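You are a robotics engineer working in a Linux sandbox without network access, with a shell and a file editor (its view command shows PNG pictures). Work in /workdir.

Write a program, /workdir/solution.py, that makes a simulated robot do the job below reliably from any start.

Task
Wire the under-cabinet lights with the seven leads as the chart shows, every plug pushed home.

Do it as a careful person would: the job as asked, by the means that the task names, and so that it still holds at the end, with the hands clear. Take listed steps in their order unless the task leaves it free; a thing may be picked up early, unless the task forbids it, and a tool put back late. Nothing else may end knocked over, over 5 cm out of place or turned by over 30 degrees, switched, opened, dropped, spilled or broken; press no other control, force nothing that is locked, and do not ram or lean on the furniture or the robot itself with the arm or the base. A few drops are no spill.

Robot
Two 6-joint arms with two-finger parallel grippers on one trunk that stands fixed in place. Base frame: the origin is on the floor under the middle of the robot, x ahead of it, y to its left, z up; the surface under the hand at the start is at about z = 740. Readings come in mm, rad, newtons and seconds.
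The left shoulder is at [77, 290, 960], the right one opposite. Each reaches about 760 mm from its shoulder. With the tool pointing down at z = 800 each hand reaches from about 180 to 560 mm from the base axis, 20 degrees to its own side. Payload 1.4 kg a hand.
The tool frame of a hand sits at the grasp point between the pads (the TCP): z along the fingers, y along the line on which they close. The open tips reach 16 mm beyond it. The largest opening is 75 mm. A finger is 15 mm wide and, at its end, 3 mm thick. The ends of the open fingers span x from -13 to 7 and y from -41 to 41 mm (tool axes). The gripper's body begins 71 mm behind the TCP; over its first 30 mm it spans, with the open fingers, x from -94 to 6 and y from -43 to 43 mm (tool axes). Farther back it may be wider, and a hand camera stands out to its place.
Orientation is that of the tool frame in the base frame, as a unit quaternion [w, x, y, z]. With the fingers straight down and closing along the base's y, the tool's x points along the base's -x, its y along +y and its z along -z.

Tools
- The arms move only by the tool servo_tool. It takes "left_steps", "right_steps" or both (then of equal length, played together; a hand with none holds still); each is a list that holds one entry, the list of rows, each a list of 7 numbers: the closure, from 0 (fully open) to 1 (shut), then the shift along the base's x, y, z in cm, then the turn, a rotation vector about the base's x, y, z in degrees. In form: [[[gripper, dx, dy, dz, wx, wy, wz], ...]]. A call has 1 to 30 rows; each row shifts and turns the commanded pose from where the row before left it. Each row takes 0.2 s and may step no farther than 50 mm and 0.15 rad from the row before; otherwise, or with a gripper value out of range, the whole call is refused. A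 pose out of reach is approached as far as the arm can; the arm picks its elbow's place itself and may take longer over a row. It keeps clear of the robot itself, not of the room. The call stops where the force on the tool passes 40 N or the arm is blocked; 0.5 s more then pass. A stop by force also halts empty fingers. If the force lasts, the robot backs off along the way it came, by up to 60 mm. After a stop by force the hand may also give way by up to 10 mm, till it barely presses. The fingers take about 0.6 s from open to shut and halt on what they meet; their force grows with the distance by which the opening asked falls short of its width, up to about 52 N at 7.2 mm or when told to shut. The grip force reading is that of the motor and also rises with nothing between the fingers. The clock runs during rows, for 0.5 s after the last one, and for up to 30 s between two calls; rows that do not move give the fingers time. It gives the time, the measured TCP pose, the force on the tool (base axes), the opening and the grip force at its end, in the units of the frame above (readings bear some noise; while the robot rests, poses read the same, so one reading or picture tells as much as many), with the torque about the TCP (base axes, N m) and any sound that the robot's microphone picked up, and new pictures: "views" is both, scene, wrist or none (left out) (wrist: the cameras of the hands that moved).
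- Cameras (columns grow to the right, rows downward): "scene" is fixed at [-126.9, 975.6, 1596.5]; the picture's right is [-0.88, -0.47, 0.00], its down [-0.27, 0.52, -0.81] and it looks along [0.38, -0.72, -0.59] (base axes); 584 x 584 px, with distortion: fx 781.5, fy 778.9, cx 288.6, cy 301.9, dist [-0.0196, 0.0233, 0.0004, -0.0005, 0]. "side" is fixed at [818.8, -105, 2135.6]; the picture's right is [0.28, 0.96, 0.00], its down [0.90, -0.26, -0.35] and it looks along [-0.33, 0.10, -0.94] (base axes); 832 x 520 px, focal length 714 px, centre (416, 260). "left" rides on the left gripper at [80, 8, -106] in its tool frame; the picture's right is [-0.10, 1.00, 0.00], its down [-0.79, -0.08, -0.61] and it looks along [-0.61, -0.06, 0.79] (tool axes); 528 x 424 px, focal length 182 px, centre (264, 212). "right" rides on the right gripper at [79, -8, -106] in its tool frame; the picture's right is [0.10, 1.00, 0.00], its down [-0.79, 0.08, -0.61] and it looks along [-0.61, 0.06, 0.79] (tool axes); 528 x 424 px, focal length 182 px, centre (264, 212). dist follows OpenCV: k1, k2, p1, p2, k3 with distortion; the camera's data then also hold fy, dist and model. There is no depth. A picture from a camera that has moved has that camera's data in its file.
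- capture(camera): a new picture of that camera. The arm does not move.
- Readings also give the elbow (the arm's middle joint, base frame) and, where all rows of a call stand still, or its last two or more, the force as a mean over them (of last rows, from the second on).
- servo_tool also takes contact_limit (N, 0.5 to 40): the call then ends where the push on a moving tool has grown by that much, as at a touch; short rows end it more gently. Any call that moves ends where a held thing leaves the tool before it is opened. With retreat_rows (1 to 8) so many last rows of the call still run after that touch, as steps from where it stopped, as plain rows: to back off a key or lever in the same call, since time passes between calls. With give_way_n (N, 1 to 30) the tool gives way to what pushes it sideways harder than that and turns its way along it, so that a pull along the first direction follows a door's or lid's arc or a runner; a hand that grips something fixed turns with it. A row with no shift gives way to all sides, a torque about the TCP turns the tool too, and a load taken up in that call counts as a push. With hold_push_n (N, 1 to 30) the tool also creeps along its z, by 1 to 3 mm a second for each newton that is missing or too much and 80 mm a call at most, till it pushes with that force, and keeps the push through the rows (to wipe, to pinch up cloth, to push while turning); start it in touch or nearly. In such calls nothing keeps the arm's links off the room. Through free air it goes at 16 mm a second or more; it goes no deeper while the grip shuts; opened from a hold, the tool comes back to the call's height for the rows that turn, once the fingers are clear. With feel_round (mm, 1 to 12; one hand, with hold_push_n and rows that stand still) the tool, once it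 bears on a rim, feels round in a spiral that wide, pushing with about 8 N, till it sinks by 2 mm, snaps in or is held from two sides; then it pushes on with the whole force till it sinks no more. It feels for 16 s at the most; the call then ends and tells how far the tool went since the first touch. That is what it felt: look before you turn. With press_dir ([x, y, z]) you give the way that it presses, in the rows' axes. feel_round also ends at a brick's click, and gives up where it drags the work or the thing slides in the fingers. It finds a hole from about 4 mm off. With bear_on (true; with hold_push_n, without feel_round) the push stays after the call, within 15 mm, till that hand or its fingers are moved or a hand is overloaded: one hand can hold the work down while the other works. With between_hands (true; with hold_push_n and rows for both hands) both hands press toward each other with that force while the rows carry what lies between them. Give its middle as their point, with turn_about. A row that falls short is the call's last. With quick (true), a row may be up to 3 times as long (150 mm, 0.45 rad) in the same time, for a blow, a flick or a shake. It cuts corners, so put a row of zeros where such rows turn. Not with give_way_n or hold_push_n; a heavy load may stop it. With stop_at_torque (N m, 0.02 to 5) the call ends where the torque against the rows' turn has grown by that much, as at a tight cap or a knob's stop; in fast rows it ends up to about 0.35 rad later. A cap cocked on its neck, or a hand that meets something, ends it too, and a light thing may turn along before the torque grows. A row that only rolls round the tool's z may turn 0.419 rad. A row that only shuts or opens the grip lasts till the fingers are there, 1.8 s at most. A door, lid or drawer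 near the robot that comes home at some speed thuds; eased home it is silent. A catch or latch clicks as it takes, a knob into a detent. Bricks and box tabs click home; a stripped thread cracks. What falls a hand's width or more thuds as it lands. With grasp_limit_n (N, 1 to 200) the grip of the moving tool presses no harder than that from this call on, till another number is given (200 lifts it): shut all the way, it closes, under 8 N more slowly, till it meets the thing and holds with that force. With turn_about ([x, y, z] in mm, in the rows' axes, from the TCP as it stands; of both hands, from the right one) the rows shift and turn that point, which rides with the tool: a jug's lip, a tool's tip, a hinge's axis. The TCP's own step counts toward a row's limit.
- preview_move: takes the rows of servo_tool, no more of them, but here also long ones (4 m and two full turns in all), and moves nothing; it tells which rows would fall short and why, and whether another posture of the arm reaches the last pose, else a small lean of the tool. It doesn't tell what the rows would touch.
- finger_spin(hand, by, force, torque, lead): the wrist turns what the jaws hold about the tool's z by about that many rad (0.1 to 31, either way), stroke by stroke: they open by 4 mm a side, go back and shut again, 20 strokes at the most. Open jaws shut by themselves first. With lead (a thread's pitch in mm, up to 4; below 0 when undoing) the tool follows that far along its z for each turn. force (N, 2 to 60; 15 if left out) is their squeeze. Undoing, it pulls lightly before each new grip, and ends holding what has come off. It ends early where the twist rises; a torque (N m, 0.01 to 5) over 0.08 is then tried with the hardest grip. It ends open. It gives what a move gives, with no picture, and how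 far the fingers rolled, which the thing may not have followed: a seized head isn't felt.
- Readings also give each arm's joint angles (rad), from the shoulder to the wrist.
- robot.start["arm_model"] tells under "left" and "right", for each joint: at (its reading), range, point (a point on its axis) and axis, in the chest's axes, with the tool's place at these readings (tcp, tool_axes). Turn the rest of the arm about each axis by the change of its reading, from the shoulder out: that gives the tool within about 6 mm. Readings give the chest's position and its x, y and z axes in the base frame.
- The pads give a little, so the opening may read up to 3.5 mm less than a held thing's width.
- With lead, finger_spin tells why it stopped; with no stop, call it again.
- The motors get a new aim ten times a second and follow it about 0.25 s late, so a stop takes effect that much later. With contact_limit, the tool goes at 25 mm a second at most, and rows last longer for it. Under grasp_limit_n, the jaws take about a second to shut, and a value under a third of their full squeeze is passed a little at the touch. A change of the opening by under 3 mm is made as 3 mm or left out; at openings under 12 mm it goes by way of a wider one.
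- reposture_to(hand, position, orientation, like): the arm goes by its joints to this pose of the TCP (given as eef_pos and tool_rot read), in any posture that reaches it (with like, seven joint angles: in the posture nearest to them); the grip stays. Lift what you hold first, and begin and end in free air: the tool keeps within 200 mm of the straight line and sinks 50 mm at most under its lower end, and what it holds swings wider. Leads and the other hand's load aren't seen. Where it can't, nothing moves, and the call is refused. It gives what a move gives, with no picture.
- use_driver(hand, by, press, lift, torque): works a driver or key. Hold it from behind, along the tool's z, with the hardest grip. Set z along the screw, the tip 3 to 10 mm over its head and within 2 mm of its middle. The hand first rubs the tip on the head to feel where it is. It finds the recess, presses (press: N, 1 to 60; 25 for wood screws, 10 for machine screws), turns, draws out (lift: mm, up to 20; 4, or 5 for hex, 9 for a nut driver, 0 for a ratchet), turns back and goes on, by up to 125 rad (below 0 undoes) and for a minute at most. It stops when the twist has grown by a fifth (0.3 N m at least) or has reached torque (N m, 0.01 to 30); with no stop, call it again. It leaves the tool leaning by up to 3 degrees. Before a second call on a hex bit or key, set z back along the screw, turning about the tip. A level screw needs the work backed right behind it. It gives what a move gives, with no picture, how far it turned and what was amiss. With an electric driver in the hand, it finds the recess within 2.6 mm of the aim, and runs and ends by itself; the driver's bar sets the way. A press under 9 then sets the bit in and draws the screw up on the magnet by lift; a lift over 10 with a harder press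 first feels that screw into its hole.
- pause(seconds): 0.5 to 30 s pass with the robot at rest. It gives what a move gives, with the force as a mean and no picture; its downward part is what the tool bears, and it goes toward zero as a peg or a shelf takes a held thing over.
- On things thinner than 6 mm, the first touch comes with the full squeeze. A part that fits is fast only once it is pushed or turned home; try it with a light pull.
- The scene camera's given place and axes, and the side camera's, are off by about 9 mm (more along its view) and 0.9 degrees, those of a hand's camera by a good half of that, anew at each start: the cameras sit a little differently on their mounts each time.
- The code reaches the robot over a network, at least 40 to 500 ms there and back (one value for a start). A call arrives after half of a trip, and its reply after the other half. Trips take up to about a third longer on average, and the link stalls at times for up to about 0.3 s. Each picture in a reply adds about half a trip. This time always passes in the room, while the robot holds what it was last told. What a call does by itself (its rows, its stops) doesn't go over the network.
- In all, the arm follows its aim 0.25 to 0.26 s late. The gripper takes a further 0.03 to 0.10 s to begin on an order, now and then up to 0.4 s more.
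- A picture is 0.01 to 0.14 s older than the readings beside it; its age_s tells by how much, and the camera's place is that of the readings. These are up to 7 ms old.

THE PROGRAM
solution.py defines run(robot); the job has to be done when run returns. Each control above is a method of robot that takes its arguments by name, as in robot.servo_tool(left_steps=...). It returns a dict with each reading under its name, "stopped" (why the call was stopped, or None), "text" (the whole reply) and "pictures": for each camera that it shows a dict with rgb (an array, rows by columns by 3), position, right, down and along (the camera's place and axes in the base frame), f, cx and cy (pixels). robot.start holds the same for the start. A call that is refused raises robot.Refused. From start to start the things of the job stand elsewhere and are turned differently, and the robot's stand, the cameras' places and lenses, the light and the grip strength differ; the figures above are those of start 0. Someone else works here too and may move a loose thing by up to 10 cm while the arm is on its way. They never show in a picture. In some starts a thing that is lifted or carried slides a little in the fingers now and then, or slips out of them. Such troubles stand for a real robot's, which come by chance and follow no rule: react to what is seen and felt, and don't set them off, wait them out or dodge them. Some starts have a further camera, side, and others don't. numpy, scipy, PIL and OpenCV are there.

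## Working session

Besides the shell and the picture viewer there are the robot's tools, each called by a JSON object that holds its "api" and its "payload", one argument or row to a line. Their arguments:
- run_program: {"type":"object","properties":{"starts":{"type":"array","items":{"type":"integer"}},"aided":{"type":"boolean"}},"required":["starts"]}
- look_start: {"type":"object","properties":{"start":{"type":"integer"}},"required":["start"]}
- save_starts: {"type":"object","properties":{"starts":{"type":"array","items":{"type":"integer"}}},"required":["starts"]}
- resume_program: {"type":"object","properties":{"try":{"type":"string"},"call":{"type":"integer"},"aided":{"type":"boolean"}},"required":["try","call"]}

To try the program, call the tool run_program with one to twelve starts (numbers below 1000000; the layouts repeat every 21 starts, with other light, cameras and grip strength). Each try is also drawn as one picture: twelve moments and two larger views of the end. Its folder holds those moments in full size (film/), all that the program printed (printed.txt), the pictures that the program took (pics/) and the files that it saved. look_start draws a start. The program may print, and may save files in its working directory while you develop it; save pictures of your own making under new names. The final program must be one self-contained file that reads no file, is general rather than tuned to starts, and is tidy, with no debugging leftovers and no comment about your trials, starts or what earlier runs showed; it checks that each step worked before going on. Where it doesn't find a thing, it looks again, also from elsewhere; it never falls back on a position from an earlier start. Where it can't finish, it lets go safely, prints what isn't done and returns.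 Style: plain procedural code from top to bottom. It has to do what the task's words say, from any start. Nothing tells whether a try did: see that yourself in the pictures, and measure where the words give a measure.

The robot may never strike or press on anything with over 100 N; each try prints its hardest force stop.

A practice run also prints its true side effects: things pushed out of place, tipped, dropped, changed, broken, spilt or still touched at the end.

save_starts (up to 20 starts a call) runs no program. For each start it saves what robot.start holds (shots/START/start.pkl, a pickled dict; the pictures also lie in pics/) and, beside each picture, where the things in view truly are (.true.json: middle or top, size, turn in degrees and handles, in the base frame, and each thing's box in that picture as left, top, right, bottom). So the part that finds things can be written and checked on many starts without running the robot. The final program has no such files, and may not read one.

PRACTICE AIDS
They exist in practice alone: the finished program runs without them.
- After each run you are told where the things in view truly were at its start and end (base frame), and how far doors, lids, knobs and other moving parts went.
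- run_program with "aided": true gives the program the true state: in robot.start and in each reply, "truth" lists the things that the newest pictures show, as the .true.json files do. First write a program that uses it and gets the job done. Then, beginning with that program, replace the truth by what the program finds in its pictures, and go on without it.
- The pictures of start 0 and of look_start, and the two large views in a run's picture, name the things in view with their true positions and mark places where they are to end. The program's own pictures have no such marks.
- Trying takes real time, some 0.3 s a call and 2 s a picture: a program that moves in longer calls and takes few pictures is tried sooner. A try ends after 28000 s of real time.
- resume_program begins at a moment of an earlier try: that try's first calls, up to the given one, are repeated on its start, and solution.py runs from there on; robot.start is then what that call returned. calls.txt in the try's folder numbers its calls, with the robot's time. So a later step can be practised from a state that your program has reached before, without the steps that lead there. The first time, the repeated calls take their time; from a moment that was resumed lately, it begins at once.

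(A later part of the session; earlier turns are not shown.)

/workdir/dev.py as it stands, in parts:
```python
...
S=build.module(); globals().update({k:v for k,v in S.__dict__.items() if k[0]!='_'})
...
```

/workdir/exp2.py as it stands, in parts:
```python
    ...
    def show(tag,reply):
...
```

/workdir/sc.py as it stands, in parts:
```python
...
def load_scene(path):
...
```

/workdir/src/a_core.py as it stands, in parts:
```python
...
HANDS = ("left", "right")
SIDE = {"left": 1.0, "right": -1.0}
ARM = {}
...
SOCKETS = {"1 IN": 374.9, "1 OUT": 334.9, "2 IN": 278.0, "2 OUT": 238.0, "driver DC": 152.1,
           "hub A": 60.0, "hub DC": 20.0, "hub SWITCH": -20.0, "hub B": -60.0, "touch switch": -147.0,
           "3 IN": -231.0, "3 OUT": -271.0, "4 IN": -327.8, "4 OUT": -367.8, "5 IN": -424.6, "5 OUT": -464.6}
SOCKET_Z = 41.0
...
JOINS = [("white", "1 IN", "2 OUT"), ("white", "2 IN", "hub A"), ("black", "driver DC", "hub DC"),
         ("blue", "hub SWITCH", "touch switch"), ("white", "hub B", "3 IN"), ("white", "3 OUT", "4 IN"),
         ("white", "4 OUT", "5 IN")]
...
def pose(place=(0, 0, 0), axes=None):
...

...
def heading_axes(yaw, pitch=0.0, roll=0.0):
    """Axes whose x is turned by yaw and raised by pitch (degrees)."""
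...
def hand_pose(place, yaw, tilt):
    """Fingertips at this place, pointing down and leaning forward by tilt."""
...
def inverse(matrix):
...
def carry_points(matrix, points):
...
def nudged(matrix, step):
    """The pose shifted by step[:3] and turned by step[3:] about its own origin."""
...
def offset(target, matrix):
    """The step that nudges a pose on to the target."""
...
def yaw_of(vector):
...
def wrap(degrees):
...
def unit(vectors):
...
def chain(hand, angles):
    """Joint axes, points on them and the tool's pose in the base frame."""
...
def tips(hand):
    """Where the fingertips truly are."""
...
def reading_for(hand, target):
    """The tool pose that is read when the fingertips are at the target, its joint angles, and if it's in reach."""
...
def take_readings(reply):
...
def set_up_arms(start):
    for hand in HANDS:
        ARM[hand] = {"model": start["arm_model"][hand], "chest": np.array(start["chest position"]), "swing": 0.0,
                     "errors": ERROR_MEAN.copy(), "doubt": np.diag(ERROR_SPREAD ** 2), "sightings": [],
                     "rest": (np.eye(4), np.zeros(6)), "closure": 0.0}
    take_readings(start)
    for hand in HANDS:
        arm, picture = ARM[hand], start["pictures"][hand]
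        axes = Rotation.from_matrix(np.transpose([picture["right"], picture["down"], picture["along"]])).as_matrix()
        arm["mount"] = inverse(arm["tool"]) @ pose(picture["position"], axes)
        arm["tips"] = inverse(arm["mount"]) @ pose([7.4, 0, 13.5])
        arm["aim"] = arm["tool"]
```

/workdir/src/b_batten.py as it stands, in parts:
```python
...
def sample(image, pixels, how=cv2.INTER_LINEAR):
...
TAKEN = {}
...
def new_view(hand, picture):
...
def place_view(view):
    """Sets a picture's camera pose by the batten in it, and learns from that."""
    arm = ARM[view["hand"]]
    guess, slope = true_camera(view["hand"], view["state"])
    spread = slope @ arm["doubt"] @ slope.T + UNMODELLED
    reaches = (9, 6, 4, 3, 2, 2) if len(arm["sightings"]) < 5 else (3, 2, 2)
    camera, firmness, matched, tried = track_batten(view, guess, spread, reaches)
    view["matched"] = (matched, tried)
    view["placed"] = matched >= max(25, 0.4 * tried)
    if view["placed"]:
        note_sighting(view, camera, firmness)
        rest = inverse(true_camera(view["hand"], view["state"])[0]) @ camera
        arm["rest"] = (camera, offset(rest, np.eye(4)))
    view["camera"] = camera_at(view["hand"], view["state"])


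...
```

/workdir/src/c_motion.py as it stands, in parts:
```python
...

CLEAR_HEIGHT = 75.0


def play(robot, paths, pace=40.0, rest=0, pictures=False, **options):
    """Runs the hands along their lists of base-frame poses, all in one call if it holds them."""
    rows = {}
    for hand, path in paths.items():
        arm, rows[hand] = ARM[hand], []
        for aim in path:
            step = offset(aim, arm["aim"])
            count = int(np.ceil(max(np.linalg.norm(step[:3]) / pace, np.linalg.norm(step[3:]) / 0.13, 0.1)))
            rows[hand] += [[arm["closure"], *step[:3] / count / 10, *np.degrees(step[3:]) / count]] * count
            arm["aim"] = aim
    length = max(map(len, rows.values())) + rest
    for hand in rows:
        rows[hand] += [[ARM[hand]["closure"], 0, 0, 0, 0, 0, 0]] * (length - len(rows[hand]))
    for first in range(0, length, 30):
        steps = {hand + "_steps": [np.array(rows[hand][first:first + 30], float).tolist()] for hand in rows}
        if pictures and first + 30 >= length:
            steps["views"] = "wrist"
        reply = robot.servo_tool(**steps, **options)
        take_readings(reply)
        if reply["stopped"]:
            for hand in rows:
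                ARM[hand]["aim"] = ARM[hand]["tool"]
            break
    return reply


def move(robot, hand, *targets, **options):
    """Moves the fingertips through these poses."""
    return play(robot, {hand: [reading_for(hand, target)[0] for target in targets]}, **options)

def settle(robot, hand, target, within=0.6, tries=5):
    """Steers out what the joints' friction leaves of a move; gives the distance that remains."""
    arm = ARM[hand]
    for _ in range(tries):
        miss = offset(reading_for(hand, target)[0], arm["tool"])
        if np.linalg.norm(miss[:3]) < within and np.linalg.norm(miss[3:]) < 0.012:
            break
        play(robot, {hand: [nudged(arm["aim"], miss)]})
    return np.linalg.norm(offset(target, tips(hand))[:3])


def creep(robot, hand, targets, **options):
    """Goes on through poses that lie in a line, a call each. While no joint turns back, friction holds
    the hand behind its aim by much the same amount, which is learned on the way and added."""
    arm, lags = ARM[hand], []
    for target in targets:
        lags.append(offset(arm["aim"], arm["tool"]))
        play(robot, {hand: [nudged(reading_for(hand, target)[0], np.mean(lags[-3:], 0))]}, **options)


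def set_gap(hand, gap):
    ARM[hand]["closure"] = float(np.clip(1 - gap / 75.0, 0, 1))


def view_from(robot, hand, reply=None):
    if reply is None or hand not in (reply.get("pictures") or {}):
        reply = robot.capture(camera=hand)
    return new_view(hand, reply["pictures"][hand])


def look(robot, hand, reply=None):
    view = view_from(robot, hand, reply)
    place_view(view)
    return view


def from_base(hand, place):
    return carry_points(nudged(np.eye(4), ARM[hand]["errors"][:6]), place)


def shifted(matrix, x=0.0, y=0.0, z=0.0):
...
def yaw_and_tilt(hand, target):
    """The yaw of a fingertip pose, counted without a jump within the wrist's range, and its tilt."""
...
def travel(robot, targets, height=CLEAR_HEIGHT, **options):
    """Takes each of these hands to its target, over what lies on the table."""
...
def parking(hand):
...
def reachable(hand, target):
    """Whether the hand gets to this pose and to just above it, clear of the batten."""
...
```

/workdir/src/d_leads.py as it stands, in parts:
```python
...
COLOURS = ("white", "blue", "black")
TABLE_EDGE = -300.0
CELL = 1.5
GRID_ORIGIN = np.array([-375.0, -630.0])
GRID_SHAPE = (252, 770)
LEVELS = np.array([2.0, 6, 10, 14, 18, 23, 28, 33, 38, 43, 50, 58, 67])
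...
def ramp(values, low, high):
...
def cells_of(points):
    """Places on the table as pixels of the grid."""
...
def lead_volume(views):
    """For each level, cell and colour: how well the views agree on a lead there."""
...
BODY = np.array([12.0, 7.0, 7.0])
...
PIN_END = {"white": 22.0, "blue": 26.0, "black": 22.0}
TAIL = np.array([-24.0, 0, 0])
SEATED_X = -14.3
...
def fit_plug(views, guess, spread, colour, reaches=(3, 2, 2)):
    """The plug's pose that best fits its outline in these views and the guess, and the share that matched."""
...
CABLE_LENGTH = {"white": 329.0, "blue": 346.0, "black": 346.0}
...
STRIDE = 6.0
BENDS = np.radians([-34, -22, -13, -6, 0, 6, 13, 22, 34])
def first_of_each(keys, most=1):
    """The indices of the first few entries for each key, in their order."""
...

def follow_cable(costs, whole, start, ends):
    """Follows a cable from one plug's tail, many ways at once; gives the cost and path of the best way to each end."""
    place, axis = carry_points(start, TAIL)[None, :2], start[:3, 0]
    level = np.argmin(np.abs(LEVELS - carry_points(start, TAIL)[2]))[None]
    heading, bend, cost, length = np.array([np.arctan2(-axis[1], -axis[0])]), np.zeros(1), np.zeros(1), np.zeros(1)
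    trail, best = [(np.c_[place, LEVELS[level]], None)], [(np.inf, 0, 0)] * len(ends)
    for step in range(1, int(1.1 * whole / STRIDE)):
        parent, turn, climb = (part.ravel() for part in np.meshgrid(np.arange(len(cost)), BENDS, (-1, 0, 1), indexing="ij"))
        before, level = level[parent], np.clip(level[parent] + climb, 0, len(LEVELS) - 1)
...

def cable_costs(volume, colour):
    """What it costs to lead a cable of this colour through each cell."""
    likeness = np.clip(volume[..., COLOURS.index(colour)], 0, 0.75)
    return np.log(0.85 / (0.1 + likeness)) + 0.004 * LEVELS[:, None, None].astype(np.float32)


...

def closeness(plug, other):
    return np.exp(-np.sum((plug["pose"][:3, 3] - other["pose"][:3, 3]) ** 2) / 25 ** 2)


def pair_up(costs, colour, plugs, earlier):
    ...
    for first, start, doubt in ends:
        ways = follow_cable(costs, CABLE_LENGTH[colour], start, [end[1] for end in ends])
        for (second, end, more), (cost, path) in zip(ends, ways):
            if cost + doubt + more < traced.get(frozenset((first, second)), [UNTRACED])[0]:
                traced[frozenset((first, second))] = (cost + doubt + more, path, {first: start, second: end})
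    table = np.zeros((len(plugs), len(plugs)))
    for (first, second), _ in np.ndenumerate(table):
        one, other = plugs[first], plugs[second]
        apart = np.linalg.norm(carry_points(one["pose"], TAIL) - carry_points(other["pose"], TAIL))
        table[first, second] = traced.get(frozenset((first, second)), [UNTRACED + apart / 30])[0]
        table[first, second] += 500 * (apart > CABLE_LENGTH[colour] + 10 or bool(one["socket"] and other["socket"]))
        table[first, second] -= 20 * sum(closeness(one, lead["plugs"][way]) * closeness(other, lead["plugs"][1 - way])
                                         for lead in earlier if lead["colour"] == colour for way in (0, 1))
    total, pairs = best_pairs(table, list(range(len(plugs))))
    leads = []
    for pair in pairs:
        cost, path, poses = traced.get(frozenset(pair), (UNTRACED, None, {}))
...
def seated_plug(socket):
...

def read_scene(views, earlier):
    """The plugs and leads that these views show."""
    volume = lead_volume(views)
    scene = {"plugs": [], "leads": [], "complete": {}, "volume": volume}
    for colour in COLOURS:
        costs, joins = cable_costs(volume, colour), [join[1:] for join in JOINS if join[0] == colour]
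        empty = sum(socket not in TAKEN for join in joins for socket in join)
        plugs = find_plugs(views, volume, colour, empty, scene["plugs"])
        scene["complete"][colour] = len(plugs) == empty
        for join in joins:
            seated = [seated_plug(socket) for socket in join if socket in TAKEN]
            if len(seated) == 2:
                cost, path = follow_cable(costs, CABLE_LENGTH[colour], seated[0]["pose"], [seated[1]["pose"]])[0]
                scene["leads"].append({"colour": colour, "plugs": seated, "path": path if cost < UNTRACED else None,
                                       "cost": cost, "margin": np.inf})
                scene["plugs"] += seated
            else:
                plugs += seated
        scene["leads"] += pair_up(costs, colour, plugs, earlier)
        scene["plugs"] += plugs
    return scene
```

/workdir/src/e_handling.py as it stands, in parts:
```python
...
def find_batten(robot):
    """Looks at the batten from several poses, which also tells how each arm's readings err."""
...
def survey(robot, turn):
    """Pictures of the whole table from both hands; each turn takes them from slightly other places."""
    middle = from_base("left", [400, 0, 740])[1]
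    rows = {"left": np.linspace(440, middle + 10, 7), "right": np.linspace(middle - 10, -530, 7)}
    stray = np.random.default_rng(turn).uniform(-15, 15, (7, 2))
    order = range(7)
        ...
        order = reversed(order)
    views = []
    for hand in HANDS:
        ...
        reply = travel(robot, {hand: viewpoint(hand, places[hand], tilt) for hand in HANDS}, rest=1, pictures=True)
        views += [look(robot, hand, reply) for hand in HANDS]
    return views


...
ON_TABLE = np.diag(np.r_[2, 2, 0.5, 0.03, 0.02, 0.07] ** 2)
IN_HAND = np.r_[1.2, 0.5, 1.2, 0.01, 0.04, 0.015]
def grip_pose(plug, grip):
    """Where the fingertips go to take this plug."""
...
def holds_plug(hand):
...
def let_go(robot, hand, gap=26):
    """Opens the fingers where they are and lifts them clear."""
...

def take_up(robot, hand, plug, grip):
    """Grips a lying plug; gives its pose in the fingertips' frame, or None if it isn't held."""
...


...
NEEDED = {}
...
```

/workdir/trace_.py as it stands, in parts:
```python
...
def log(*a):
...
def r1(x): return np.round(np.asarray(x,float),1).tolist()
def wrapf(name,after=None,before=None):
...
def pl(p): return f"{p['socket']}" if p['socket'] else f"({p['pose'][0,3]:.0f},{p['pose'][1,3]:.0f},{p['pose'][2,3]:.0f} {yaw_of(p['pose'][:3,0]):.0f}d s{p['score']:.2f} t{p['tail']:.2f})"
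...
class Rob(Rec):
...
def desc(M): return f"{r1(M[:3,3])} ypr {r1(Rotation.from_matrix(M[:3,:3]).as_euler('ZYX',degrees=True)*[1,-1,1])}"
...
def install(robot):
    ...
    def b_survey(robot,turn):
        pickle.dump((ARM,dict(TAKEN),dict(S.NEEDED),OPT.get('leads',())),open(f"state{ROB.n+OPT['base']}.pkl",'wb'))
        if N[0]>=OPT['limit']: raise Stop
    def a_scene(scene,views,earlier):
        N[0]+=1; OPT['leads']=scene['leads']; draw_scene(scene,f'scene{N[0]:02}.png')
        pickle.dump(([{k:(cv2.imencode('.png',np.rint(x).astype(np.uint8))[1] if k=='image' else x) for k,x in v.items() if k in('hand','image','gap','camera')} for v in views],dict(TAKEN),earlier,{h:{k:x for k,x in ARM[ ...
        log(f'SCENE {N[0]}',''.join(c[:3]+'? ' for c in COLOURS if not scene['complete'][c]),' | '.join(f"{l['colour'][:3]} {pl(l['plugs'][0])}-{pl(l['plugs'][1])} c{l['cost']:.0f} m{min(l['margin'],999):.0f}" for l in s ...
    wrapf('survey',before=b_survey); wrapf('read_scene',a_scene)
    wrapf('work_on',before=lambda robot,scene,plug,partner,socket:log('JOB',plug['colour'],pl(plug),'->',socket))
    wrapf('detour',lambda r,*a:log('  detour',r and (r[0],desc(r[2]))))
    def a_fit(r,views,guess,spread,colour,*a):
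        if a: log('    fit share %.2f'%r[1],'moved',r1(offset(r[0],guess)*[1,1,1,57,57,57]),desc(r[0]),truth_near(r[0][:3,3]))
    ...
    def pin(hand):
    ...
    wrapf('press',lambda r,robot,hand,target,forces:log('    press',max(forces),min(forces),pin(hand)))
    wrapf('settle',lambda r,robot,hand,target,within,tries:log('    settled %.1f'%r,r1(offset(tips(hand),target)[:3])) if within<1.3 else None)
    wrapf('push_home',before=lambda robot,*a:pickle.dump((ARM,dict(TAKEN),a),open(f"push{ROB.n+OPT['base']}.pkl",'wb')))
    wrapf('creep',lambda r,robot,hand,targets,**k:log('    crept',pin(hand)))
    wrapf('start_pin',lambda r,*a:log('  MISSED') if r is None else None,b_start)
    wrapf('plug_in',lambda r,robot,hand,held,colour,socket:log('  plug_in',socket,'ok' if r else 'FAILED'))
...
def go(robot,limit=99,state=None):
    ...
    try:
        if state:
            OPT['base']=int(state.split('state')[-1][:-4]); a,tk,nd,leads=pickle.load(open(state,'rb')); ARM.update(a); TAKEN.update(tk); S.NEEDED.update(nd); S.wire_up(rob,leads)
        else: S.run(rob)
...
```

```bash
cd /workdir; cp -r src /tmp/src_old; python - <<'E'
import re
def sub(path,old,new):
    s=open(path).read(); assert s.count(old)==1,(path,old,s.count(old)); open(path,'w').write(s.replace(old,new))
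c='src/c_motion.py'
sub(c,'''        take_readings(reply)
        if reply["stopped"]:
            for hand in rows:
                ARM[hand]["aim"] = ARM[hand]["tool"]
            break
    return reply
''','''        take_readings(reply)
        for hand in rows:
            ARM[hand]["snapped"] |= "snap" in reply["text"].partition("heard")[2]
        if reply["stopped"]:
            for hand in rows:
                ARM[hand]["aim"] = ARM[hand]["tool"]
            break
    lag = max(np.linalg.norm(offset(ARM[hand]["aim"], ARM[hand]["tool"])[:3]) for hand in rows)
    return dict(reply, arrived=not reply["stopped"] and lag < MOST_LAG)
''')
sub(c,'CLEAR_HEIGHT = 75.0\n','CLEAR_HEIGHT = 75.0\nMOST_LAG = 24.0\n')
sub(c,'''        if np.linalg.norm(miss[:3]) < within and np.linalg.norm(miss[3:]) < 0.012:
            break
        play(robot, {hand: [nudged(arm["aim"], miss)]})
''','''        if np.linalg.norm(miss[:3]) < within and np.linalg.norm(miss[3:]) < 0.012:
            break
        if not play(robot, {hand: [nudged(arm["aim"], miss)]})["arrived"]:
            break
''')
sub(c,'def settle(robot, hand, target, within=0.6, tries=5):','def settle(robot, hand, target, within, tries=2):')
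sub(c,'''        lags.append(offset(arm["aim"], arm["tool"]))
        play(robot, {hand: [nudged(reading_for(hand, target)[0], np.mean(lags[-3:], 0))]}, **options)
''','''        lags.append(offset(arm["aim"], arm["tool"]))
        if np.linalg.norm((lags[-1] - lags[0])[:3]) > 7:
            return False
        if play(robot, {hand: [nudged(reading_for(hand, target)[0], np.mean(lags[-3:], 0))]}, **options)["stopped"]:
            return False
    return True
''')
sub(c,'''the hand behind its aim by much the same amount, which is learned on the way and added."""''','''the hand behind its aim by much the same amount, which is learned on the way and added.
    Gives up where something else holds the hand back."""''')
sub(c,'''def view_from(robot, hand, reply=None):
    if reply is None or hand not in (reply.get("pictures") or {}):
        reply = robot.capture(camera=hand)
    return new_view(hand, reply["pictures"][hand])


def look(robot, hand, reply=None):
    view = view_from(robot, hand, reply)
    place_view(view)
    return view
''','''def view_from(robot, hand, reply=None):
    if reply is None or reply["stopped"] or hand not in (reply.get("pictures") or {}):
        play(robot, {hand: [ARM[hand]["aim"]]})
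        reply = robot.capture(camera=hand)
    return new_view(hand, reply["pictures"][hand])


def look(robot, hand, reply):
    """The reply's view from this hand; it is taken again if the batten in it isn't where it should be."""
    for source in (reply, None):
        view = view_from(robot, hand, source)
        place_view(view)
        if not view["doubtful"]:
            break
    return view
''')
sub('src/b_batten.py','''    view["matched"] = (matched, tried)
    view["placed"] = matched >= max(25, 0.4 * tried)
    if view["placed"]:
''','''    view["matched"] = (matched, tried)
    view["doubtful"] = tried > 60 and matched < 0.35 * tried
    if matched >= max(25, 0.4 * tried):
''')
sub('src/a_core.py','"closure": 0.0}','"closure": 0.0, "snapped": False}')
d='src/d_leads.py'
s=open(d).read()
a=s.index('def follow_cable'); b=s.index('def cable_costs')
s=s[:a]+'''def search_cable(costs, start, count):
    """Follows a cable from a plug's tail, many ways at once. For each stride: the points reached, the cheapest
    first, and for each of them the index of the point before, the heading, the cost and the length so far."""
    place, axis = carry_points(start, TAIL)[None, :2], start[:3, 0]
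    level = np.argmin(np.abs(LEVELS - carry_points(start, TAIL)[2]))[None]
    heading, bend, cost, length = np.array([np.arctan2(-axis[1], -axis[0])]), np.zeros(1), np.zeros(1), np.zeros(1)
    trail = [(np.c_[place, LEVELS[level]], [0], heading, cost, length)]
    for _ in range(count):
        parent, turn, climb = (part.ravel() for part in np.meshgrid(np.arange(len(cost)), BENDS, (-1, 0, 1), indexing="ij"))
        before, level = level[parent], np.clip(level[parent] + climb, 0, len(LEVELS) - 1)
        heading = heading[parent] + turn
        stride = STRIDE * np.c_[np.cos(heading), np.sin(heading)]
        place = place[parent] + stride
        cost = cost[parent] + (turn / 0.36) ** 2 + ((turn - bend[parent]) / 0.24) ** 2 + 0.3 * np.abs(climb)
        for at, height in ((place - stride / 2, np.minimum(before, level)), (place, level)):
            cell = np.clip(np.rint((at - GRID_ORIGIN) / CELL).astype(int), 0, np.array(GRID_SHAPE) - 1)
            cost += costs[height, cell[:, 0], cell[:, 1]] / 2
        keep = np.flatnonzero(cost < cost.min() + 22)
        keep = keep[np.argsort(cost[keep])]
        spot = np.floor(place[keep] / 3) @ [1, 1000]
        keep = keep[first_of_each((spot * 40 + np.floor(heading[keep] % (2 * np.pi) / 0.2)) * 16 + level[keep])]
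        keep = keep[first_of_each(np.floor(place[keep] / 9) @ [1, 1000], 14)][:500]
        length = length[parent[keep]] + np.hypot(STRIDE, 0.7 * (LEVELS[level[keep]] - LEVELS[before[keep]]))
        place, level, heading, bend, cost = place[keep], level[keep], heading[keep], turn[keep], cost[keep]
        trail.append((np.c_[place, LEVELS[level]], parent[keep], heading, cost, length))
    return trail


def path_to(trail, index):
    """The way that leads to this point of the trail's last stride."""
    path = []
    for points, parents, *_ in reversed(trail):
        path.append(points[index])
        index = parents[index]
    return np.array(path[::-1])


def follow_cable(costs, whole, start, ends):
    """The cost and path of the best way for a cable of this length from one plug to each of the ends."""
    trail, ways = search_cable(costs, start, int(1.1 * whole / STRIDE) - 1), []
    for end in ends:
        best = (np.inf, 0, 0)
        for step in range(int(0.7 * whole / STRIDE) + 1, len(trail)):
            points, _, heading, cost, length = trail[step]
            along, across, up = ((points - carry_points(end, TAIL)) @ end[:3, :3]).T
            askew = wrap(np.degrees(heading) - yaw_of(end[:3, 0]))
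            total = cost + (np.maximum(np.abs(along) - 3, 0) ** 2 + across ** 2) / 8 + (up / 6) ** 2 + (askew / 20) ** 2
            total += np.minimum(((length - along - whole) / 9) ** 2, 40)
            best = min(best, (total.min(), step, np.argmin(total)))
        ways.append((best[0], path_to(trail[:best[1] + 1], best[2])))
    return ways


'''+s[b:]
s=s.replace('''def read_scene(views, earlier):
    """The plugs and leads that these views show."""
    volume = lead_volume(views)
''','''def still_seated(volume, socket):
    """Whether a plug's tail shows before this socket."""
    tail = np.array([[(x, SOCKETS[socket] + aside) for x in range(-46, -29, 2)] for aside in (-1.5, 0, 1.5)])
    levels = volume[np.abs(LEVELS - SOCKET_Z) < 4][..., COLOURS.index(TAKEN[socket])]
    return max(sample(level.copy(), cells_of(tail)).mean(1).max() for level in levels) > 0.1


def read_scene(views, earlier):
    """The plugs and leads that these views show. A socket that has lost its plug counts as free again."""
    volume = lead_volume(views)
    for socket in [socket for socket in TAKEN if not still_seated(volume, socket)]:
        del TAKEN[socket]
''')
open(d,'w').write(s)

e='src/e_handling.py'
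s=open(e).read()
s=s.replace('''        views += [look(robot, hand, reply) for hand in HANDS]
    return views
''','''        views += [look(robot, hand, reply) for hand in HANDS]
    return [view for view in views if not view["doubtful"]]
''')
a=s.index('def take_up')
s=s[:a]+'''def hover(robot, hand, target, gap, **options):
    """Brings the open hand above this pose, and the other one out of its way."""
    other = HANDS[hand == "left"]
    set_gap(hand, gap)
    return travel(robot, {hand: shifted(target, z=32), other: parking(other)}, rest=1, **options)


def close_at(robot, hand, target):
    """Goes down to this pose and shuts the fingers there."""
    move(robot, hand, shifted(target, z=16))
    settle(robot, hand, shifted(target, z=13), 2.0)
    play(robot, {hand: [nudged(ARM[hand]["aim"], offset(target, tips(hand)))]}, pace=8)
    settle(robot, hand, target, 1.2)
    set_gap(hand, 0)
    play(robot, {hand: [ARM[hand]["aim"]]}, rest=2)


def take_up(robot, hand, plug, grip):
    """Grips a lying plug; gives its pose in the fingertips' frame, or None if it isn't held."""
    reply = hover(robot, hand, grip_pose(plug["pose"], grip), grip["gap"], pictures=True)
    lying, share = fit_plug([look(robot, hand, reply)], plug["pose"], ON_TABLE, plug["colour"], (4, 3, 2, 2))
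    if not reply["arrived"] or share < 0.3:
        return None
    close_at(robot, hand, grip_pose(lying, grip))
    if not holds_plug(hand):
        let_go(robot, hand, max(grip["gap"], ARM[hand]["gap"] + 6))
        return None
    held = inverse(tips(hand)) @ lying
    axis = unit(held[:3, 0] * [1, 0, 1])
    across = np.array([0, np.sign(held[1, 1]), 0])
    return pose(held[:3, 3] * [1, 0, 1], np.c_[axis, across, np.cross(axis, across)])


def lay_down(robot, hand, held, place):
    """Lays the held plug on the table at this pose, coming in pin first so that its cable trails."""
    target = place @ inverse(held)
    if travel(robot, {hand: shifted(target, *(-30 * place[:2, 0]), 30)}, 60, pace=25)["arrived"]:
        move(robot, hand, shifted(target, z=8), shifted(target, z=-1), pace=15)


def within_reach(hand, place, yaw, tilt):
    """The fingertips at this place, with this tilt or as little more as it takes; None if none reaches it."""
    poses = (hand_pose(place, yaw, more) for more in np.arange(tilt, 91, 10))
    return next((target for target in poses if reading_for(hand, target)[2]), None)


def laying_path(hand, colour, tilt, landing, goal):
    """Fingertip poses that let a hanging lead down with its free plug at the landing, and then go on toward the goal."""
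    high, x, y = CABLE_LENGTH[colour] + 95, landing[0] + 50, landing[1]
    stages = [((x, y, high), 45), ((x, y, high - 55), 35), ((x - 30, y, high - 150), 15),
              ((x - 30, (y + goal[1]) / 2, 180), 0), (((x - 30 + goal[0]) / 2, goal[1], 120), -15)]
    path = [within_reach(hand, place, 0, tilt + more) for place, more in stages]
    return None if any(stage is None for stage in path) else path


def lift_out(robot, hand, path):
    """Lifts the held lead till it hangs free of all others, and lays it out anew on top of them."""
    now = tips(hand)
    yaw, tilt = yaw_and_tilt(hand, now)
    rise = [within_reach(hand, (-130, now[1, 3], z), part * yaw, tilt + more)
            for z, part, more in ((200, 0.6, 10), (310, 0.3, 25), (path[0][2, 3], 0, 45))]
    rise = [shifted(now, z=65)] + [stage for stage in rise if stage is not None]
    if not move(robot, hand, *rise, path[0], pace=24, rest=3)["arrived"]:
        travel(robot, {hand: shifted(now, z=65)}, pace=20)
        return False
    return move(robot, hand, *path[1:], pace=18)["arrived"]


def check_hold(robot, hand, held, colour, socket):
    """Looks at the held plug against the bare table, and gives its pose in the fingertips' frame anew."""
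    target = pose([-85, SOCKETS[socket], 68], heading_axes(0, -25)) @ inverse(held)
    if not reading_for(hand, target)[2]:
        target = pose([-125, SOCKETS[socket], 62], heading_axes(0, -10)) @ inverse(held)
    reply = travel(robot, {hand: target}, 60, pace=25, rest=1, pictures=True)
    if not reply["arrived"] or not holds_plug(hand):
        return None
    view = look(robot, hand, reply)
    guess = tips(hand) @ held
    axes = np.kron(np.eye(2), guess[:3, :3])
    seen, share = fit_plug([view], guess, axes @ np.diag(IN_HAND ** 2) @ axes.T, colour, (5, 3, 2, 2))
    return inverse(tips(hand)) @ seen if share > 0.3 else held


# ---------------------------------------------------------------- pushing a plug home

STIFFNESS = np.array([80, 80, 80, 10, 10, 10.0])
# Where the pin is aimed, in turn: aside of the socket's middle and above it.
AIMS = [(0, 1.3), (0, 1.3), (0, 3.2), (2.2, 1.3), (-2.2, 1.3), (0, -1.2)]


def press(robot, hand, target, forces):
    """Pushes along x with each force in turn (N). The joints are soft, so each is told to go beyond its
    place by just as much as it yields under that force: the hand then neither tips nor climbs."""
    angles = reading_for(hand, target)[1]
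    axes, points, tool = chain(hand, angles)
    yielding = np.cross(axes, carry_points(tool, [7.4, 0, 13.5]) + [0, 0, 4] - points)[:, 0] / 1000 / STIFFNESS
    return play(robot, {hand: [chain(hand, angles + force * yielding)[2] for force in forces]}, pace=45)


def swell(force):
    """Forces that rise to this one, stay about it for a moment and fall off again."""
    rise = list(np.linspace(0, force, int(np.ceil(abs(force) / 3.9)) + 1))
    return rise[1:] + [0.92 * force, force] + rise[-2::-1]


def pin_end(hand, held, colour, socket):
    """Where the end of the held plug's pin is, from the middle of the socket's mouth."""
    return carry_points(tips(hand) @ held, [PIN_END[colour], 0, 0]) - [0, SOCKETS[socket], SOCKET_Z]


def start_pin(robot, hand, held, colour, socket, aim):
    """Sets the pin into the mouth of the socket; tells whether the socket holds it against a light pull."""
    mouth = pose([-PIN_END[colour], SOCKETS[socket] + aim[0], SOCKET_Z + aim[1]]) @ inverse(held)
    reply = move(robot, hand, shifted(mouth, -36, 0, 4), shifted(mouth, -19), pace=12, rest=1, pictures=True)
    look(robot, hand, reply)
    if not (reply["arrived"] and holds_plug(hand)):
        return False
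    if not creep(robot, hand, [shifted(mouth, x) for x in (-14, -9, -4, 6)], pace=3.0):
        return False
    depth, *aside = pin_end(hand, held, colour, socket) - [0, *aim]
    if np.linalg.norm(aside) > 3.5 and depth < 0:
        return False
    press(robot, hand, shifted(mouth, 2), swell(11.5) + [-2.5, -2.5])
    return holds_plug(hand) and (ARM[hand]["snapped"] or pin_end(hand, held, colour, socket)[0] > -3)


def stays_in(robot, hand, home):
    """Tries the plug with a light pull."""
    before = tips(hand)[0, 3]
    press(robot, hand, home, [-2, -4, -4, -4])
    firm = holds_plug(hand) and tips(hand)[0, 3] > before - 5
    press(robot, hand, home, [0])
    return firm


def push_home(robot, hand, home, forces):
    """Pushes harder and harder till the plug snaps in; tells whether it has."""
    for force in forces:
        if ARM[hand]["snapped"] or not holds_plug(hand):
            break
        press(robot, hand, home, swell(force))
    return ARM[hand]["snapped"]


def grip_farther_back(robot, hand, home):
    """Takes a plug that stands in its socket by its rear, so that the fingers can't meet the unit before it is home."""
    target = shifted(home, SEATED_X - 7.5 - home[0, 3])
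    set_gap(hand, 22)
    play(robot, {hand: [ARM[hand]["aim"]]}, rest=1)
    settle(robot, hand, target, 1.0, 3)
    set_gap(hand, 0)
    play(robot, {hand: [ARM[hand]["aim"]]}, rest=2)
    return shifted(target, 1.5)


def plug_in(robot, hand, held, colour, socket):
    """Takes the held plug to its socket and pushes it home. Where that fails, the plug is clear of the socket."""
    seated = pose([SEATED_X, SOCKETS[socket], SOCKET_Z])
    for aim in AIMS:
        held = check_hold(robot, hand, held, colour, socket)
        if held is None:
            return False
        ARM[hand]["snapped"] = False
        if start_pin(robot, hand, held, colour, socket, aim):
            home = shifted(seated @ inverse(held), 0, *aim)
            if not push_home(robot, hand, home, (16, 20)) and stays_in(robot, hand, home):
                home = grip_farther_back(robot, hand, home)
                held = inverse(home) @ seated
                push_home(robot, hand, home, (16, 20, 24, 27))
            if ARM[hand]["snapped"] and stays_in(robot, hand, home):
                return True
            press(robot, hand, shifted(home, -20), swell(-14))
        if not holds_plug(hand):
            return False
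        move(robot, hand, shifted(tips(hand), -25, 0, 20))
    return False
'''
open(e,'w').write(s)
E
cat > src/f_plan.py <<'E'


# ---------------------------------------------------------------- how to take a plug, and where to lay it

TILTS = (35, 40, 30, 45)
LEAST_ROOM = -2.5
FAILED_GRIPS = []


def cable_points(path):
    return np.linspace(path[:-1], path[1:], 3, endpoint=False).reshape(-1, 3)


def obstacles(leads, plugs):
    """Balls (x, y, z, radius) that stand for these leads' cables and these plugs, seated ones with a margin."""
    balls, along = [np.zeros((0, 4))], np.arange(-22, 23, 2.0)
    for points in [cable_points(lead["path"]) for lead in leads if lead["path"] is not None]:
        balls.append(np.c_[points, np.full(len(points), 2.0)])
    for plug in plugs:
        radii = np.where(np.abs(along) < 8, 7.5, 3.5) + 4 * bool(plug["socket"])
        balls.append(np.c_[carry_points(plug["pose"], np.outer(along, [1, 0, 0])), radii])
    return np.vstack(balls)


def without(things, *these):
    return [thing for thing in things if not any(thing is this for this in these)]


def clearance(balls, place):
    """How free the table is round this place, from 0 to 45; plugs and raised cables count from farther off."""
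    apart = np.linalg.norm(balls[:, :2] - place[:2], axis=1)
    return np.min(np.where(balls[:, 2] + balls[:, 3] > 9, apart, 25 + apart), initial=45)


def room_for(plug, grip, balls):
    """By how much the fingers miss what lies round the plug (mm; below 0 where they'd meet or pinch it)."""
    target = grip_pose(plug, grip)
    along, across, up = ((balls[:, :3] - target[:3, 3]) @ heading_axes(yaw_of(plug[:3, 0]) + grip["flip"])).T
    radius, above = balls[:, 3], np.maximum(up, 0)
    behind = -along - 2 - above * np.tan(np.radians(grip["tilt"]))
    ahead = along - 6 - above * np.tan(np.radians(48 - grip["tilt"]))
    beside = np.abs(across) - grip["gap"] / 2 - 3 - 0.3 * above
    return np.min(np.max([behind, ahead, beside, -up], 0) - radius, initial=4.0)


def best_grip(plug, balls, tilt, flip=0, shifts=(-5, -7, -3)):
    """The grip at this tilt that leaves the fingers most room. It lies toward the plug's rear,
    since the fingers would otherwise meet the unit before the plug is home."""
    balls = balls[np.linalg.norm(balls[:, :2] - plug[:2, 3], axis=1) < 70]
    grips = [{"tilt": tilt, "flip": flip, "shift": shift, "height": height, "gap": gap}
             for shift in shifts for height in (3, 6.5) for gap in (27, 21)]
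    for grip in grips:
        grip["room"] = room_for(plug, grip, balls)
        grip["worth"] = grip["room"] - 0.4 * abs(grip["shift"] - shifts[0]) - 0.45 * (grip["height"] - 3) \
            - 0.15 * (27 - grip["gap"])
    return max(grips, key=lambda grip: grip["worth"])


def direct_way(plug, socket, balls):
    """A hand and a grip with which a plug at this pose goes straight to the socket; None if there is none."""
    for hand in sorted(HANDS, key=lambda hand: SIDE[hand] * (from_base(hand, [500, 0, 740])[1] - SOCKETS[socket])):
        for tilt in TILTS:
            if reading_for(hand, hand_pose([0, SOCKETS[socket], SOCKET_Z - 4], 0, tilt))[2]:
                grip = best_grip(plug, balls, tilt)
                if grip["room"] > LEAST_ROOM and reachable(hand, grip_pose(plug, grip)):
                    return hand, grip
    return None


def any_ways(plug, balls):
    """All hands and grips that take a plug at this pose, the best first."""
    ways = []
    for tilt, flip in ((35, 0), (20, 0), (0, 0), (0, 180), (20, 180), (35, 180)):
        grip = best_grip(plug, balls, tilt, flip, (-2, 2, -6, 6))
        ways += [(hand, grip) for hand in HANDS if grip["room"] > LEAST_ROOM and reachable(hand, grip_pose(plug, grip))]
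    return sorted(ways, key=lambda way: -min(way[1]["room"], 1))


def handy(place, socket, spread):
    """Whether a plug goes straight to the socket from here, even if it lies turned by this much."""
    return all(direct_way(place @ pose(axes=heading_axes(turn)), socket, np.zeros((0, 4))) for turn in (spread, -spread))


def resting_place(job, ways, balls):
    """One of these ways, and a free place where it can lay the plug down, to go to its socket from there."""
    plug, partner, aim, places = job["plug"], job["partner"], SOCKETS[job["socket"]], []
    for x in (-85, -110, -135, -160):
        for y in np.arange(min(plug["pose"][1, 3], aim) - 100, max(plug["pose"][1, 3], aim) + 100, 20):
            for yaw in (0, 25, -25, 50, -50):
                place = pose([x, y, BODY[2]], heading_axes(yaw))
                if not job["tethered"] or span(place, partner["pose"]) < CABLE_LENGTH[plug["colour"]] - 60:
                    cost = 0.02 * abs(y - aim) + 0.02 * abs(x + 110) + 0.06 * abs(yaw) - 0.5 * clearance(balls, place[:3, 3])
                    places.append((cost, place))
    for _, place in sorted(places, key=lambda entry: entry[0]):
        way = next((way for way in ways if reachable(way[0], grip_pose(place, way[1]))), None)
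        if way and handy(place, job["socket"], 20):
            return way, place
    return None, None


def landing_for(job, way, goal, balls):
    """Where to let down the free plug of a lead that is carried to this goal, and the hand's path for that."""
    aim, options = SOCKETS[job["other socket"]], []
    for x in (-115, -140, -165):
        for aside in np.r_[45:151:15, -45:-151:-15]:
            landing = pose([x, goal[1] + aside, BODY[2]], heading_axes(np.sign(aside) * 45))
            cost = 0.04 * (abs(landing[1, 3] - aim) + abs(aside)) - 0.05 * x - clearance(balls, landing[:3, 3])
            options.append((cost + 12 * (aside * (aim - SOCKETS[job["socket"]]) < 0), landing))
    options.sort(key=lambda option: option[0])
    for choosy in (True, False):
        for _, landing in options[:12] if choosy else options:
            path = laying_path(way[0], job["plug"]["colour"], way[1]["tilt"], landing[:2, 3], goal)
            if path and (not choosy or handy(landing, job["other socket"], 15)):
                return landing, path
    return None, None


# ---------------------------------------------------------------- what to do next

def failures_at(plug):
    return sum(np.linalg.norm(place - plug["pose"][:3, 3]) < 15 for place in FAILED_GRIPS)


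def buried_by(join, plugs):
    """How many of these plugs the loop of a finished join is likely to come to lie on."""
    left, right = SOCKETS[join[1]], SOCKETS[join[2]]
    depth = 38 + (CABLE_LENGTH[join[0]] - 0.6 * (left - right)) / 2.1
    return sum(ramp(plug["pose"][1, 3], right - 40, right) * ramp(-plug["pose"][1, 3], -left - 40, -left)
               * ramp(plug["pose"][0, 3], -depth - 50, -depth) for plug in plugs)


def lies_ready(scene, lead, partner, socket):
    """Whether one plug of this lead gets to the socket without dragging the other or hooking a finished lead."""
    finished = [other for other in scene["leads"] if all(plug["socket"] for plug in other["plugs"])]
    if any(other["path"] is None for other in finished + [lead]):
        return False
    own, loops = obstacles([lead], lead["plugs"]), obstacles(finished, [])
    apart = np.min(np.linalg.norm(own[::2, None, :2] - loops[None, ::2, :2], axis=2), initial=np.inf)
    return apart > 6 and span(partner["pose"], pose([SEATED_X, SOCKETS[socket], SOCKET_Z])) < CABLE_LENGTH[lead["colour"]] - 130


def half_done():
    """For each join with one plug in: the socket that has it and the one that waits."""
    return [(first, second) for join in JOINS for first, second in (join[1:], join[:0:-1])
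            if first in TAKEN and second not in TAKEN]


def finishing_jobs(scene):
    """The free plugs of leads whose other plug is in, as far as the cables between them can be told for sure."""
    jobs, waiting = [], dict(half_done())
    for lead in scene["leads"]:
        sure = lead["margin"] > 8 and (lead["cost"] < 80 or scene["complete"][lead["colour"]])
        for plug, partner in (lead["plugs"], lead["plugs"][::-1]):
            if sure and partner["socket"] in waiting:
                jobs.append({"plug": plug, "partner": partner, "lead": lead, "socket": waiting[partner["socket"]],
                             "tethered": True, "lift": False, "burden": 0.0})
    return jobs


def opening_jobs(scene, colour):
    """The plugs of this colour that could begin a join. Leads go to the joins in the order in which they lie."""
    jobs, loose = [], [plug for plug in scene["plugs"] if not plug["socket"]]
    joins = [join for join in JOINS if join[0] == colour and join[1] not in TAKEN]
    leads = [lead for lead in scene["leads"] if lead["colour"] == colour and not lead["plugs"][0]["socket"]]
    paired = [plug for lead in leads for plug in lead["plugs"]]
    leads += [{"colour": colour, "plugs": [plug, plug], "path": None} for plug in without(loose, *paired)
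              if plug["colour"] == colour]
    leads.sort(key=lambda lead: -sum(plug["pose"][1, 3] for plug in lead["plugs"]))
    for rank, lead in enumerate(leads if joins else ()):
        plugs = sorted(lead["plugs"], key=lambda plug: -plug["pose"][1, 3])
        ways = {join: SOCKETS[join[1]] + SOCKETS[join[2]] - sum(plug["pose"][1, 3] for plug in plugs) for join in joins}
        join = joins[rank] if len(leads) == len(joins) else min(joins, key=lambda join: abs(ways[join]))
        for end, side in ((0, 0), (1, 1), (0, 1), (1, 0)):
            plug, partner, socket = plugs[end], plugs[1 - end], join[1 + side]
            lift = end != side or not lies_ready(scene, lead, partner, socket)
            burden = buried_by(join, without(loose, *plugs)) + 3 * (lead["path"] is None) + 0.6 * lift + 0.3 * (end != side)
            burden += 0.4 * ((ways[join] > 0) == bool(side)) + 1.0 * (not handy(plug["pose"], socket, 0))
            jobs.append({"plug": plug, "partner": partner, "lead": lead, "socket": socket, "other socket": join[2 - side],
                         "tethered": False, "lift": lift, "burden": burden})
    return jobs


def open_jobs(scene):
    """What could be done now, the most promising first. A lead that is begun is finished before the next."""
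    jobs = finishing_jobs(scene) if half_done() else [job for colour in COLOURS for job in opening_jobs(scene, colour)]
    for job in jobs:
        job["balls"] = obstacles(scene["leads"], without(scene["plugs"], job["plug"]))
        room = best_grip(job["plug"]["pose"], job["balls"], TILTS[0])["room"]
        job["burden"] += 4 * ramp(-room, -2, 2) + 5 * failures_at(job["plug"])
    return sorted(jobs, key=lambda job: job["burden"])


def work_on(robot, scene, job):
    """Plugs one plug in, or brings it to where that can be done; False if there is no way to begin."""
    plug, socket = job["plug"], job["socket"]
    others = obstacles(without(scene["leads"], job["lead"]), without(scene["plugs"], plug, job["partner"]))
    way, place = direct_way(plug["pose"], socket, job["balls"]), None
    if way is None:
        way, place = resting_place(job, any_ways(plug["pose"], job["balls"]), others if job["lift"] else job["balls"])
    if way is None or failures_at(plug) >= 2:
        return False
    hand, grip = way
    held = take_up(robot, hand, plug, grip)
    if held is None:
        FAILED_GRIPS.append(plug["pose"][:3, 3])
        return True
    free = True
    if job["lift"] and not grip["flip"]:
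        landing, path = landing_for(job, way, (-85, SOCKETS[socket]) if place is None else place[:2, 3], others)
        if path:
            free = lift_out(robot, hand, path)
            job["partner"]["pose"] = landing
            job["balls"] = np.vstack([others, obstacles([], [job["partner"]])])
    if free and place is None and plug_in(robot, hand, held, plug["colour"], socket):
        TAKEN[socket] = plug["colour"]
        plug.update(seated_plug(socket))
    elif holds_plug(hand):
        if place is None and free:
            place = resting_place(job, [way], job["balls"])[1]
        plug["pose"] = plug["pose"] if place is None or not free else place
        lay_down(robot, hand, held, plug["pose"])
    let_go(robot, hand)
    return True


def draw_out(robot, scene, plug):
    """Takes this plug's cable by a free stretch and draws it toward the table's edge, so that a free plug which can't
    be seen or gripped comes to lie in the open: this one, or the far one if this one is seated."""
    whole, tethered = CABLE_LENGTH[plug["colour"]], bool(plug["socket"])
    first, last = (int(length / STRIDE) for length in ((whole - 150, whole - 55) if tethered else (45, 150)))
    path = path_to(search_cable(cable_costs(scene["volume"], plug["colour"]), plug["pose"], last + 1), 0)
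    balls = obstacles(scene["leads"], scene["plugs"])
    own = np.linalg.norm(balls[:, None, :2] - cable_points(path)[:, :2], axis=2).min(1) < 3.5
    balls, options = balls[~own | (balls[:, 3] > 2)], []
    for index in range(first, last + 1):
        run = (path[index + 1] - path[index - 1]) * (1 if tethered else -1)
        spot = pose(path[index], heading_axes(yaw_of(run)))
        for tilt, flip in ((15, 0), (0, 0), (0, 180), (15, 180)):
            grip = {"tilt": tilt, "flip": flip, "shift": 0, "height": 5, "gap": 20}
            worth = room_for(spot, grip, balls) - 0.15 * abs(index - (last - 5 if tethered else first + 5)) - 0.01 * flip
            worth -= 4 * failures_at({"pose": spot}) + 0.2 * path[index, 2]
            options += [(worth, index, hand, grip_pose(spot, grip)) for hand in HANDS if path[index, 0] > TABLE_EDGE + 10]
    for _, index, hand, target in sorted(options, key=lambda option: -option[0]):
        middle, reach = (plug["pose"][1, 3], index * STRIDE - 20) if tethered else (path[index, 1], 230)
        yaw, ends = yaw_and_tilt(hand, target)[0], []
        for y in sorted(middle + np.arange(-80, 81, 20), key=lambda y: 0.03 * abs(y - path[index, 1]) - clearance(balls, [-120, y])):
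            x = max(-38 - np.sqrt(reach ** 2 - (y - middle) ** 2), -245)
            ends.append([hand_pose([x + 125, y, 70], yaw / 2, 10), hand_pose([x, y, 14], yaw / 2, 10)])
        stages = reachable(hand, target) and next((end for end in ends if all(reachable(hand, at) for at in end)), None)
        if stages:
            FAILED_GRIPS.append(path[index])
            if hover(robot, hand, target, 20)["arrived"]:
                close_at(robot, hand, target)
                if 1 < ARM[hand]["gap"] < 6:
                    move(robot, hand, shifted(target, z=55), *stages, pace=18)
                let_go(robot, hand)
            return True
    return False


def wire_up(robot, leads=()):
    """Looks over the table and does the next job, till all plugs are in or nothing helps any more."""
    views, idle = [], 0
    for turn in range(60):
        views = survey(robot, turn) + (views[:14] if idle else [])
        scene = read_scene(views, leads)
        leads = scene["leads"]
        if len(TAKEN) == 2 * len(JOINS) or idle > 4:
            return
        jobs = open_jobs(scene)
        stuck = [seated_plug(socket) for socket, _ in half_done()] or [job["plug"] for job in jobs]
        busy = any(work_on(robot, scene, job) for job in jobs) or (idle and any(draw_out(robot, scene, plug) for plug in stuck))
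        idle = 0 if busy else idle + 1


def run(robot):
    set_up_arms(robot.start)
    TAKEN.clear()
    FAILED_GRIPS.clear()
    if not find_batten(robot):
        print("Not done: the batten with the lights wasn't found; no lead is plugged in.")
        return
    wire_up(robot)
    travel(robot, {hand: parking(hand) for hand in HANDS})
    for colour, first, second in JOINS:
        if first not in TAKEN or second not in TAKEN:
            print(f"Not done: the {colour} lead from {first} to {second}.")
E
python - <<'E'
def sub(path,old,new):
    s=open(path).read(); assert s.count(old)==1,(path,old,s.count(old)); open(path,'w').write(s.replace(old,new))
d='/workdir/src/d_leads.py'
sub(d,'''def closeness(''','''def span(plug, other):
    """The distance between the tails of two plugs at these poses."""
    return np.linalg.norm(carry_points(plug, TAIL) - carry_points(other, TAIL))


def closeness(''')
sub(d,'''np.linalg.norm(carry_points(one["pose"], TAIL) - carry_points(other["pose"], TAIL))''','''span(one["pose"], other["pose"])''')
t='/workdir/trace_.py'
s=open(t).read()
s=s.replace("dict(S.NEEDED)","list(S.FAILED_GRIPS)").replace("S.NEEDED.update(nd)","S.FAILED_GRIPS.extend(nd)")
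a=s.index("    wrapf('work_on'"); b=s.index("    def a_fit")
s=s[:a]+'''    def b_work(robot,scene,job): OPT['job']=f"JOB {job['plug']['colour']} {pl(job['plug'])} -> {job['socket']} b{job['burden']:.1f}"+' lift'*bool(job['lift'])
    wrapf('work_on',lambda r,*a:None if r else log('  noway',OPT['job'][4:]),b_work)
    wrapf('take_up',before=lambda *a:log(OPT['job']))
    wrapf('lay_down',before=lambda robot,hand,held,place:log('  lay',desc(place)))
    wrapf('landing_for',lambda r,*a:log('  landing',r[1] and desc(r[0])))
    wrapf('lift_out',lambda r,*a:None if r else log('  LIFT FAILED'))
    wrapf('draw_out',lambda r,robot,scene,plug:log('JOB draw_out',pl(plug),r))
    wrapf('close_at',lambda r,robot,hand,target:log('    closed',hand,desc(tips(hand)),'gap',ARM[hand]['gap']))
    wrapf('grip_farther_back',lambda r,*a:log('  REGRIP'))
    wrapf('stays_in',lambda r,*a:None if r else log('  LOOSE'))
    wrapf('still_seated',lambda r,v,socket:None if r else log('  LOST',socket))
    wrapf('look',lambda r,*a:log('  doubtful view',r['hand'],r['matched']) if r['doubtful'] else None)
    def a_play(r,robot,paths,*a,**k):
        if not r['arrived'] and not r['stopped']: log('  lagging',[r1(offset(ARM[h]['aim'],ARM[h]['tool'])[:3]) for h in paths])
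    wrapf('play',a_play)
'''+s[b:]
s=s.replace("lambda r,robot,hand,target,within,tries:","lambda r,robot,hand,target,within,tries=2:")
s=s.replace("""    wrapf('push_home',before=lambda robot,*a:pickle.dump((ARM,dict(TAKEN),a),open(f"push{ROB.n+OPT['base']}.pkl",'wb')))\n""","")
s=s.replace("log('  MISSED') if r is None else None","None if r else log('  MISSED')").replace("log('    crept',pin(hand))","log('    crept',pin(hand),'' if r else 'HELD BACK')")
s=s.replace("in('hand','image','gap','camera')} for v in views]","in('hand','image','gap','camera')} for v in views[:14]]")
open(t,'w').write(s)
E
cat > t16.py <<'E'
from sc import *
for st,n in [(0,1),(3,1),(5,1),(11,1),(5,8),(5,9),(0,12)]:
    V,e=load_scene(f'runs/013_start{st}/scene{n:02}.pkl'); t=time.time(); scene=S.read_scene(V,e); t1=time.time(); jobs=S.open_jobs(scene); t2=time.time()
    print(st,n,len(TAKEN),'%.1f %.1f'%(t1-t,t2-t1),' | '.join(f"{j['plug']['colour'][:3]} {pl(j['plug'])[:14]} {j['socket']} {j['burden']:.1f} {'L'*bool(j['lift'])}" for j in jobs[:4]))
    for job in jobs:
        if job['lift']:
            others=obstacles(without(scene["leads"], job["lead"]), without(scene["plugs"], job['plug'], job["partner"])); t=time.time()
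            way,place=direct_way(job['plug']['pose'],job['socket'],job['balls']),None
            if way is None: way,place=resting_place(job,any_ways(job['plug']['pose'],job['balls']),others)
            if way and (place is not None and job['plug']['colour']=='black'):
                l,p=landing_for(job,way,(-85,SOCKETS[job['socket']]) if place is None else place[:2,3],others)
                print('   ',job['socket'],way[0],place is not None and desc(place),p and desc(l),'%.1f'%(time.time()-t))
E
python t16.py
```

```text
0 1 0 4.5 1.7 whi (-62,331,7 -24 1 IN 0.2  | whi (-202,-378,9 3 4 OUT 0.5  | whi (-87,277,7 -24 2 OUT 0.6  | whi (-166,-427,8 3 5 IN 0.9 
    driver DC right [-160.0, 92.8, 7.0] ypr [0.0, -0.0, 0.0] [-140.0, 32.8, 7.0] ypr [-45.0, -0.0, 0.0] 0.5
    driver DC right [-160.0, 92.8, 7.0] ypr [0.0, -0.0, 0.0] [-140.0, 32.8, 7.0] ypr [-45.0, -0.0, 0.0] 0.3
3 1 0 3.7 1.6 whi (-79,-422,7 -4 4 OUT 0.2  | whi (-131,282,7 -1 2 OUT 0.5  | whi (-83,-482,7 -4 5 IN 0.6  | whi (-118,340,7 -1 1 IN 0.9 
    driver DC right [-135.0, 102.6, 7.0] ypr [0.0, -0.0, 0.0] [-165.0, 27.6, 7.0] ypr [-45.0, -0.0, 0.0] 0.8
    driver DC right [-135.0, 84.6, 7.0] ypr [0.0, -0.0, 0.0] [-115.0, -5.4, 7.0] ypr [-45.0, -0.0, 0.0] 0.5
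5 1 0 4.0 1.0 whi (-158,331,7 -2 1 IN 0.0  | whi (-75,-382,7 -3 5 IN 0.0  | whi (-181,276,7 -2 2 OUT 0.4  | whi (-44,-330,7 -3 4 OUT 0.4 
    driver DC right [-160.0, 56.1, 7.0] ypr [0.0, -0.0, 0.0] [-165.0, -3.9, 7.0] ypr [-45.0, -0.0, 0.0] 0.3
    driver DC right [-160.0, 55.6, 7.0] ypr [0.0, -0.0, 0.0] [-165.0, -4.4, 7.0] ypr [-45.0, -0.0, 0.0] 0.4
11 1 0 3.7 1.1 whi (-131,320,7 26 1 IN 0.0  | whi (-72,-457,7 -2 4 OUT 0.0  | whi (-104,266,7 27 2 OUT 0.4  | whi (-96,-512,7 -2 5 IN 0.4 
    driver DC right [-110.0, 52.9, 7.0] ypr [0.0, -0.0, 0.0] [-115.0, -7.1, 7.0] ypr [-45.0, -0.0, 0.0] 0.4
    driver DC right [-110.0, 53.8, 7.0] ypr [0.0, -0.0, 0.0] [-115.0, -6.2, 7.0] ypr [-45.0, -0.0, 0.0] 0.4
5 8 6 3.2 0.7 blu (-85,70,6 -8d  hub SWITCH 2.4  | blu (-94,10,6 -8d  touch switch 2.6 L | blu (-85,70,6 -8d  touch switch 2.9 L | blu (-94,10,6 -8d  hub SWITCH 3.3 L
    driver DC right [-160.0, 116.4, 7.0] ypr [0.0, -0.0, 0.0] [-165.0, 56.4, 7.0] ypr [-45.0, -0.0, 0.0] 0.6
    driver DC right [-160.0, 116.5, 7.0] ypr [0.0, -0.0, 0.0] [-165.0, 56.5, 7.0] ypr [-45.0, -0.0, 0.0] 0.5
5 9 6 3.3 0.6 whi (-118,143,7 -4 2 IN 4.4 L | whi (-118,143,7 -4 2 IN 4.7 L | whi (-118,143,7 -4 hub A 4.8 L | whi (-118,143,7 -4 hub A 5.1 L
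    driver DC right [-160.0, 116.6, 7.0] ypr [0.0, -0.0, 0.0] [-140.0, 71.6, 7.0] ypr [-45.0, -0.0, 0.0] 0.6
    driver DC right [-160.0, 116.6, 7.0] ypr [0.0, -0.0, 0.0] [-140.0, 71.6, 7.0] ypr [-45.0, -0.0, 0.0] 0.6
0 12 9 2.9 0.0 whi (-44,-47,7 29d hub B 0.0 
```

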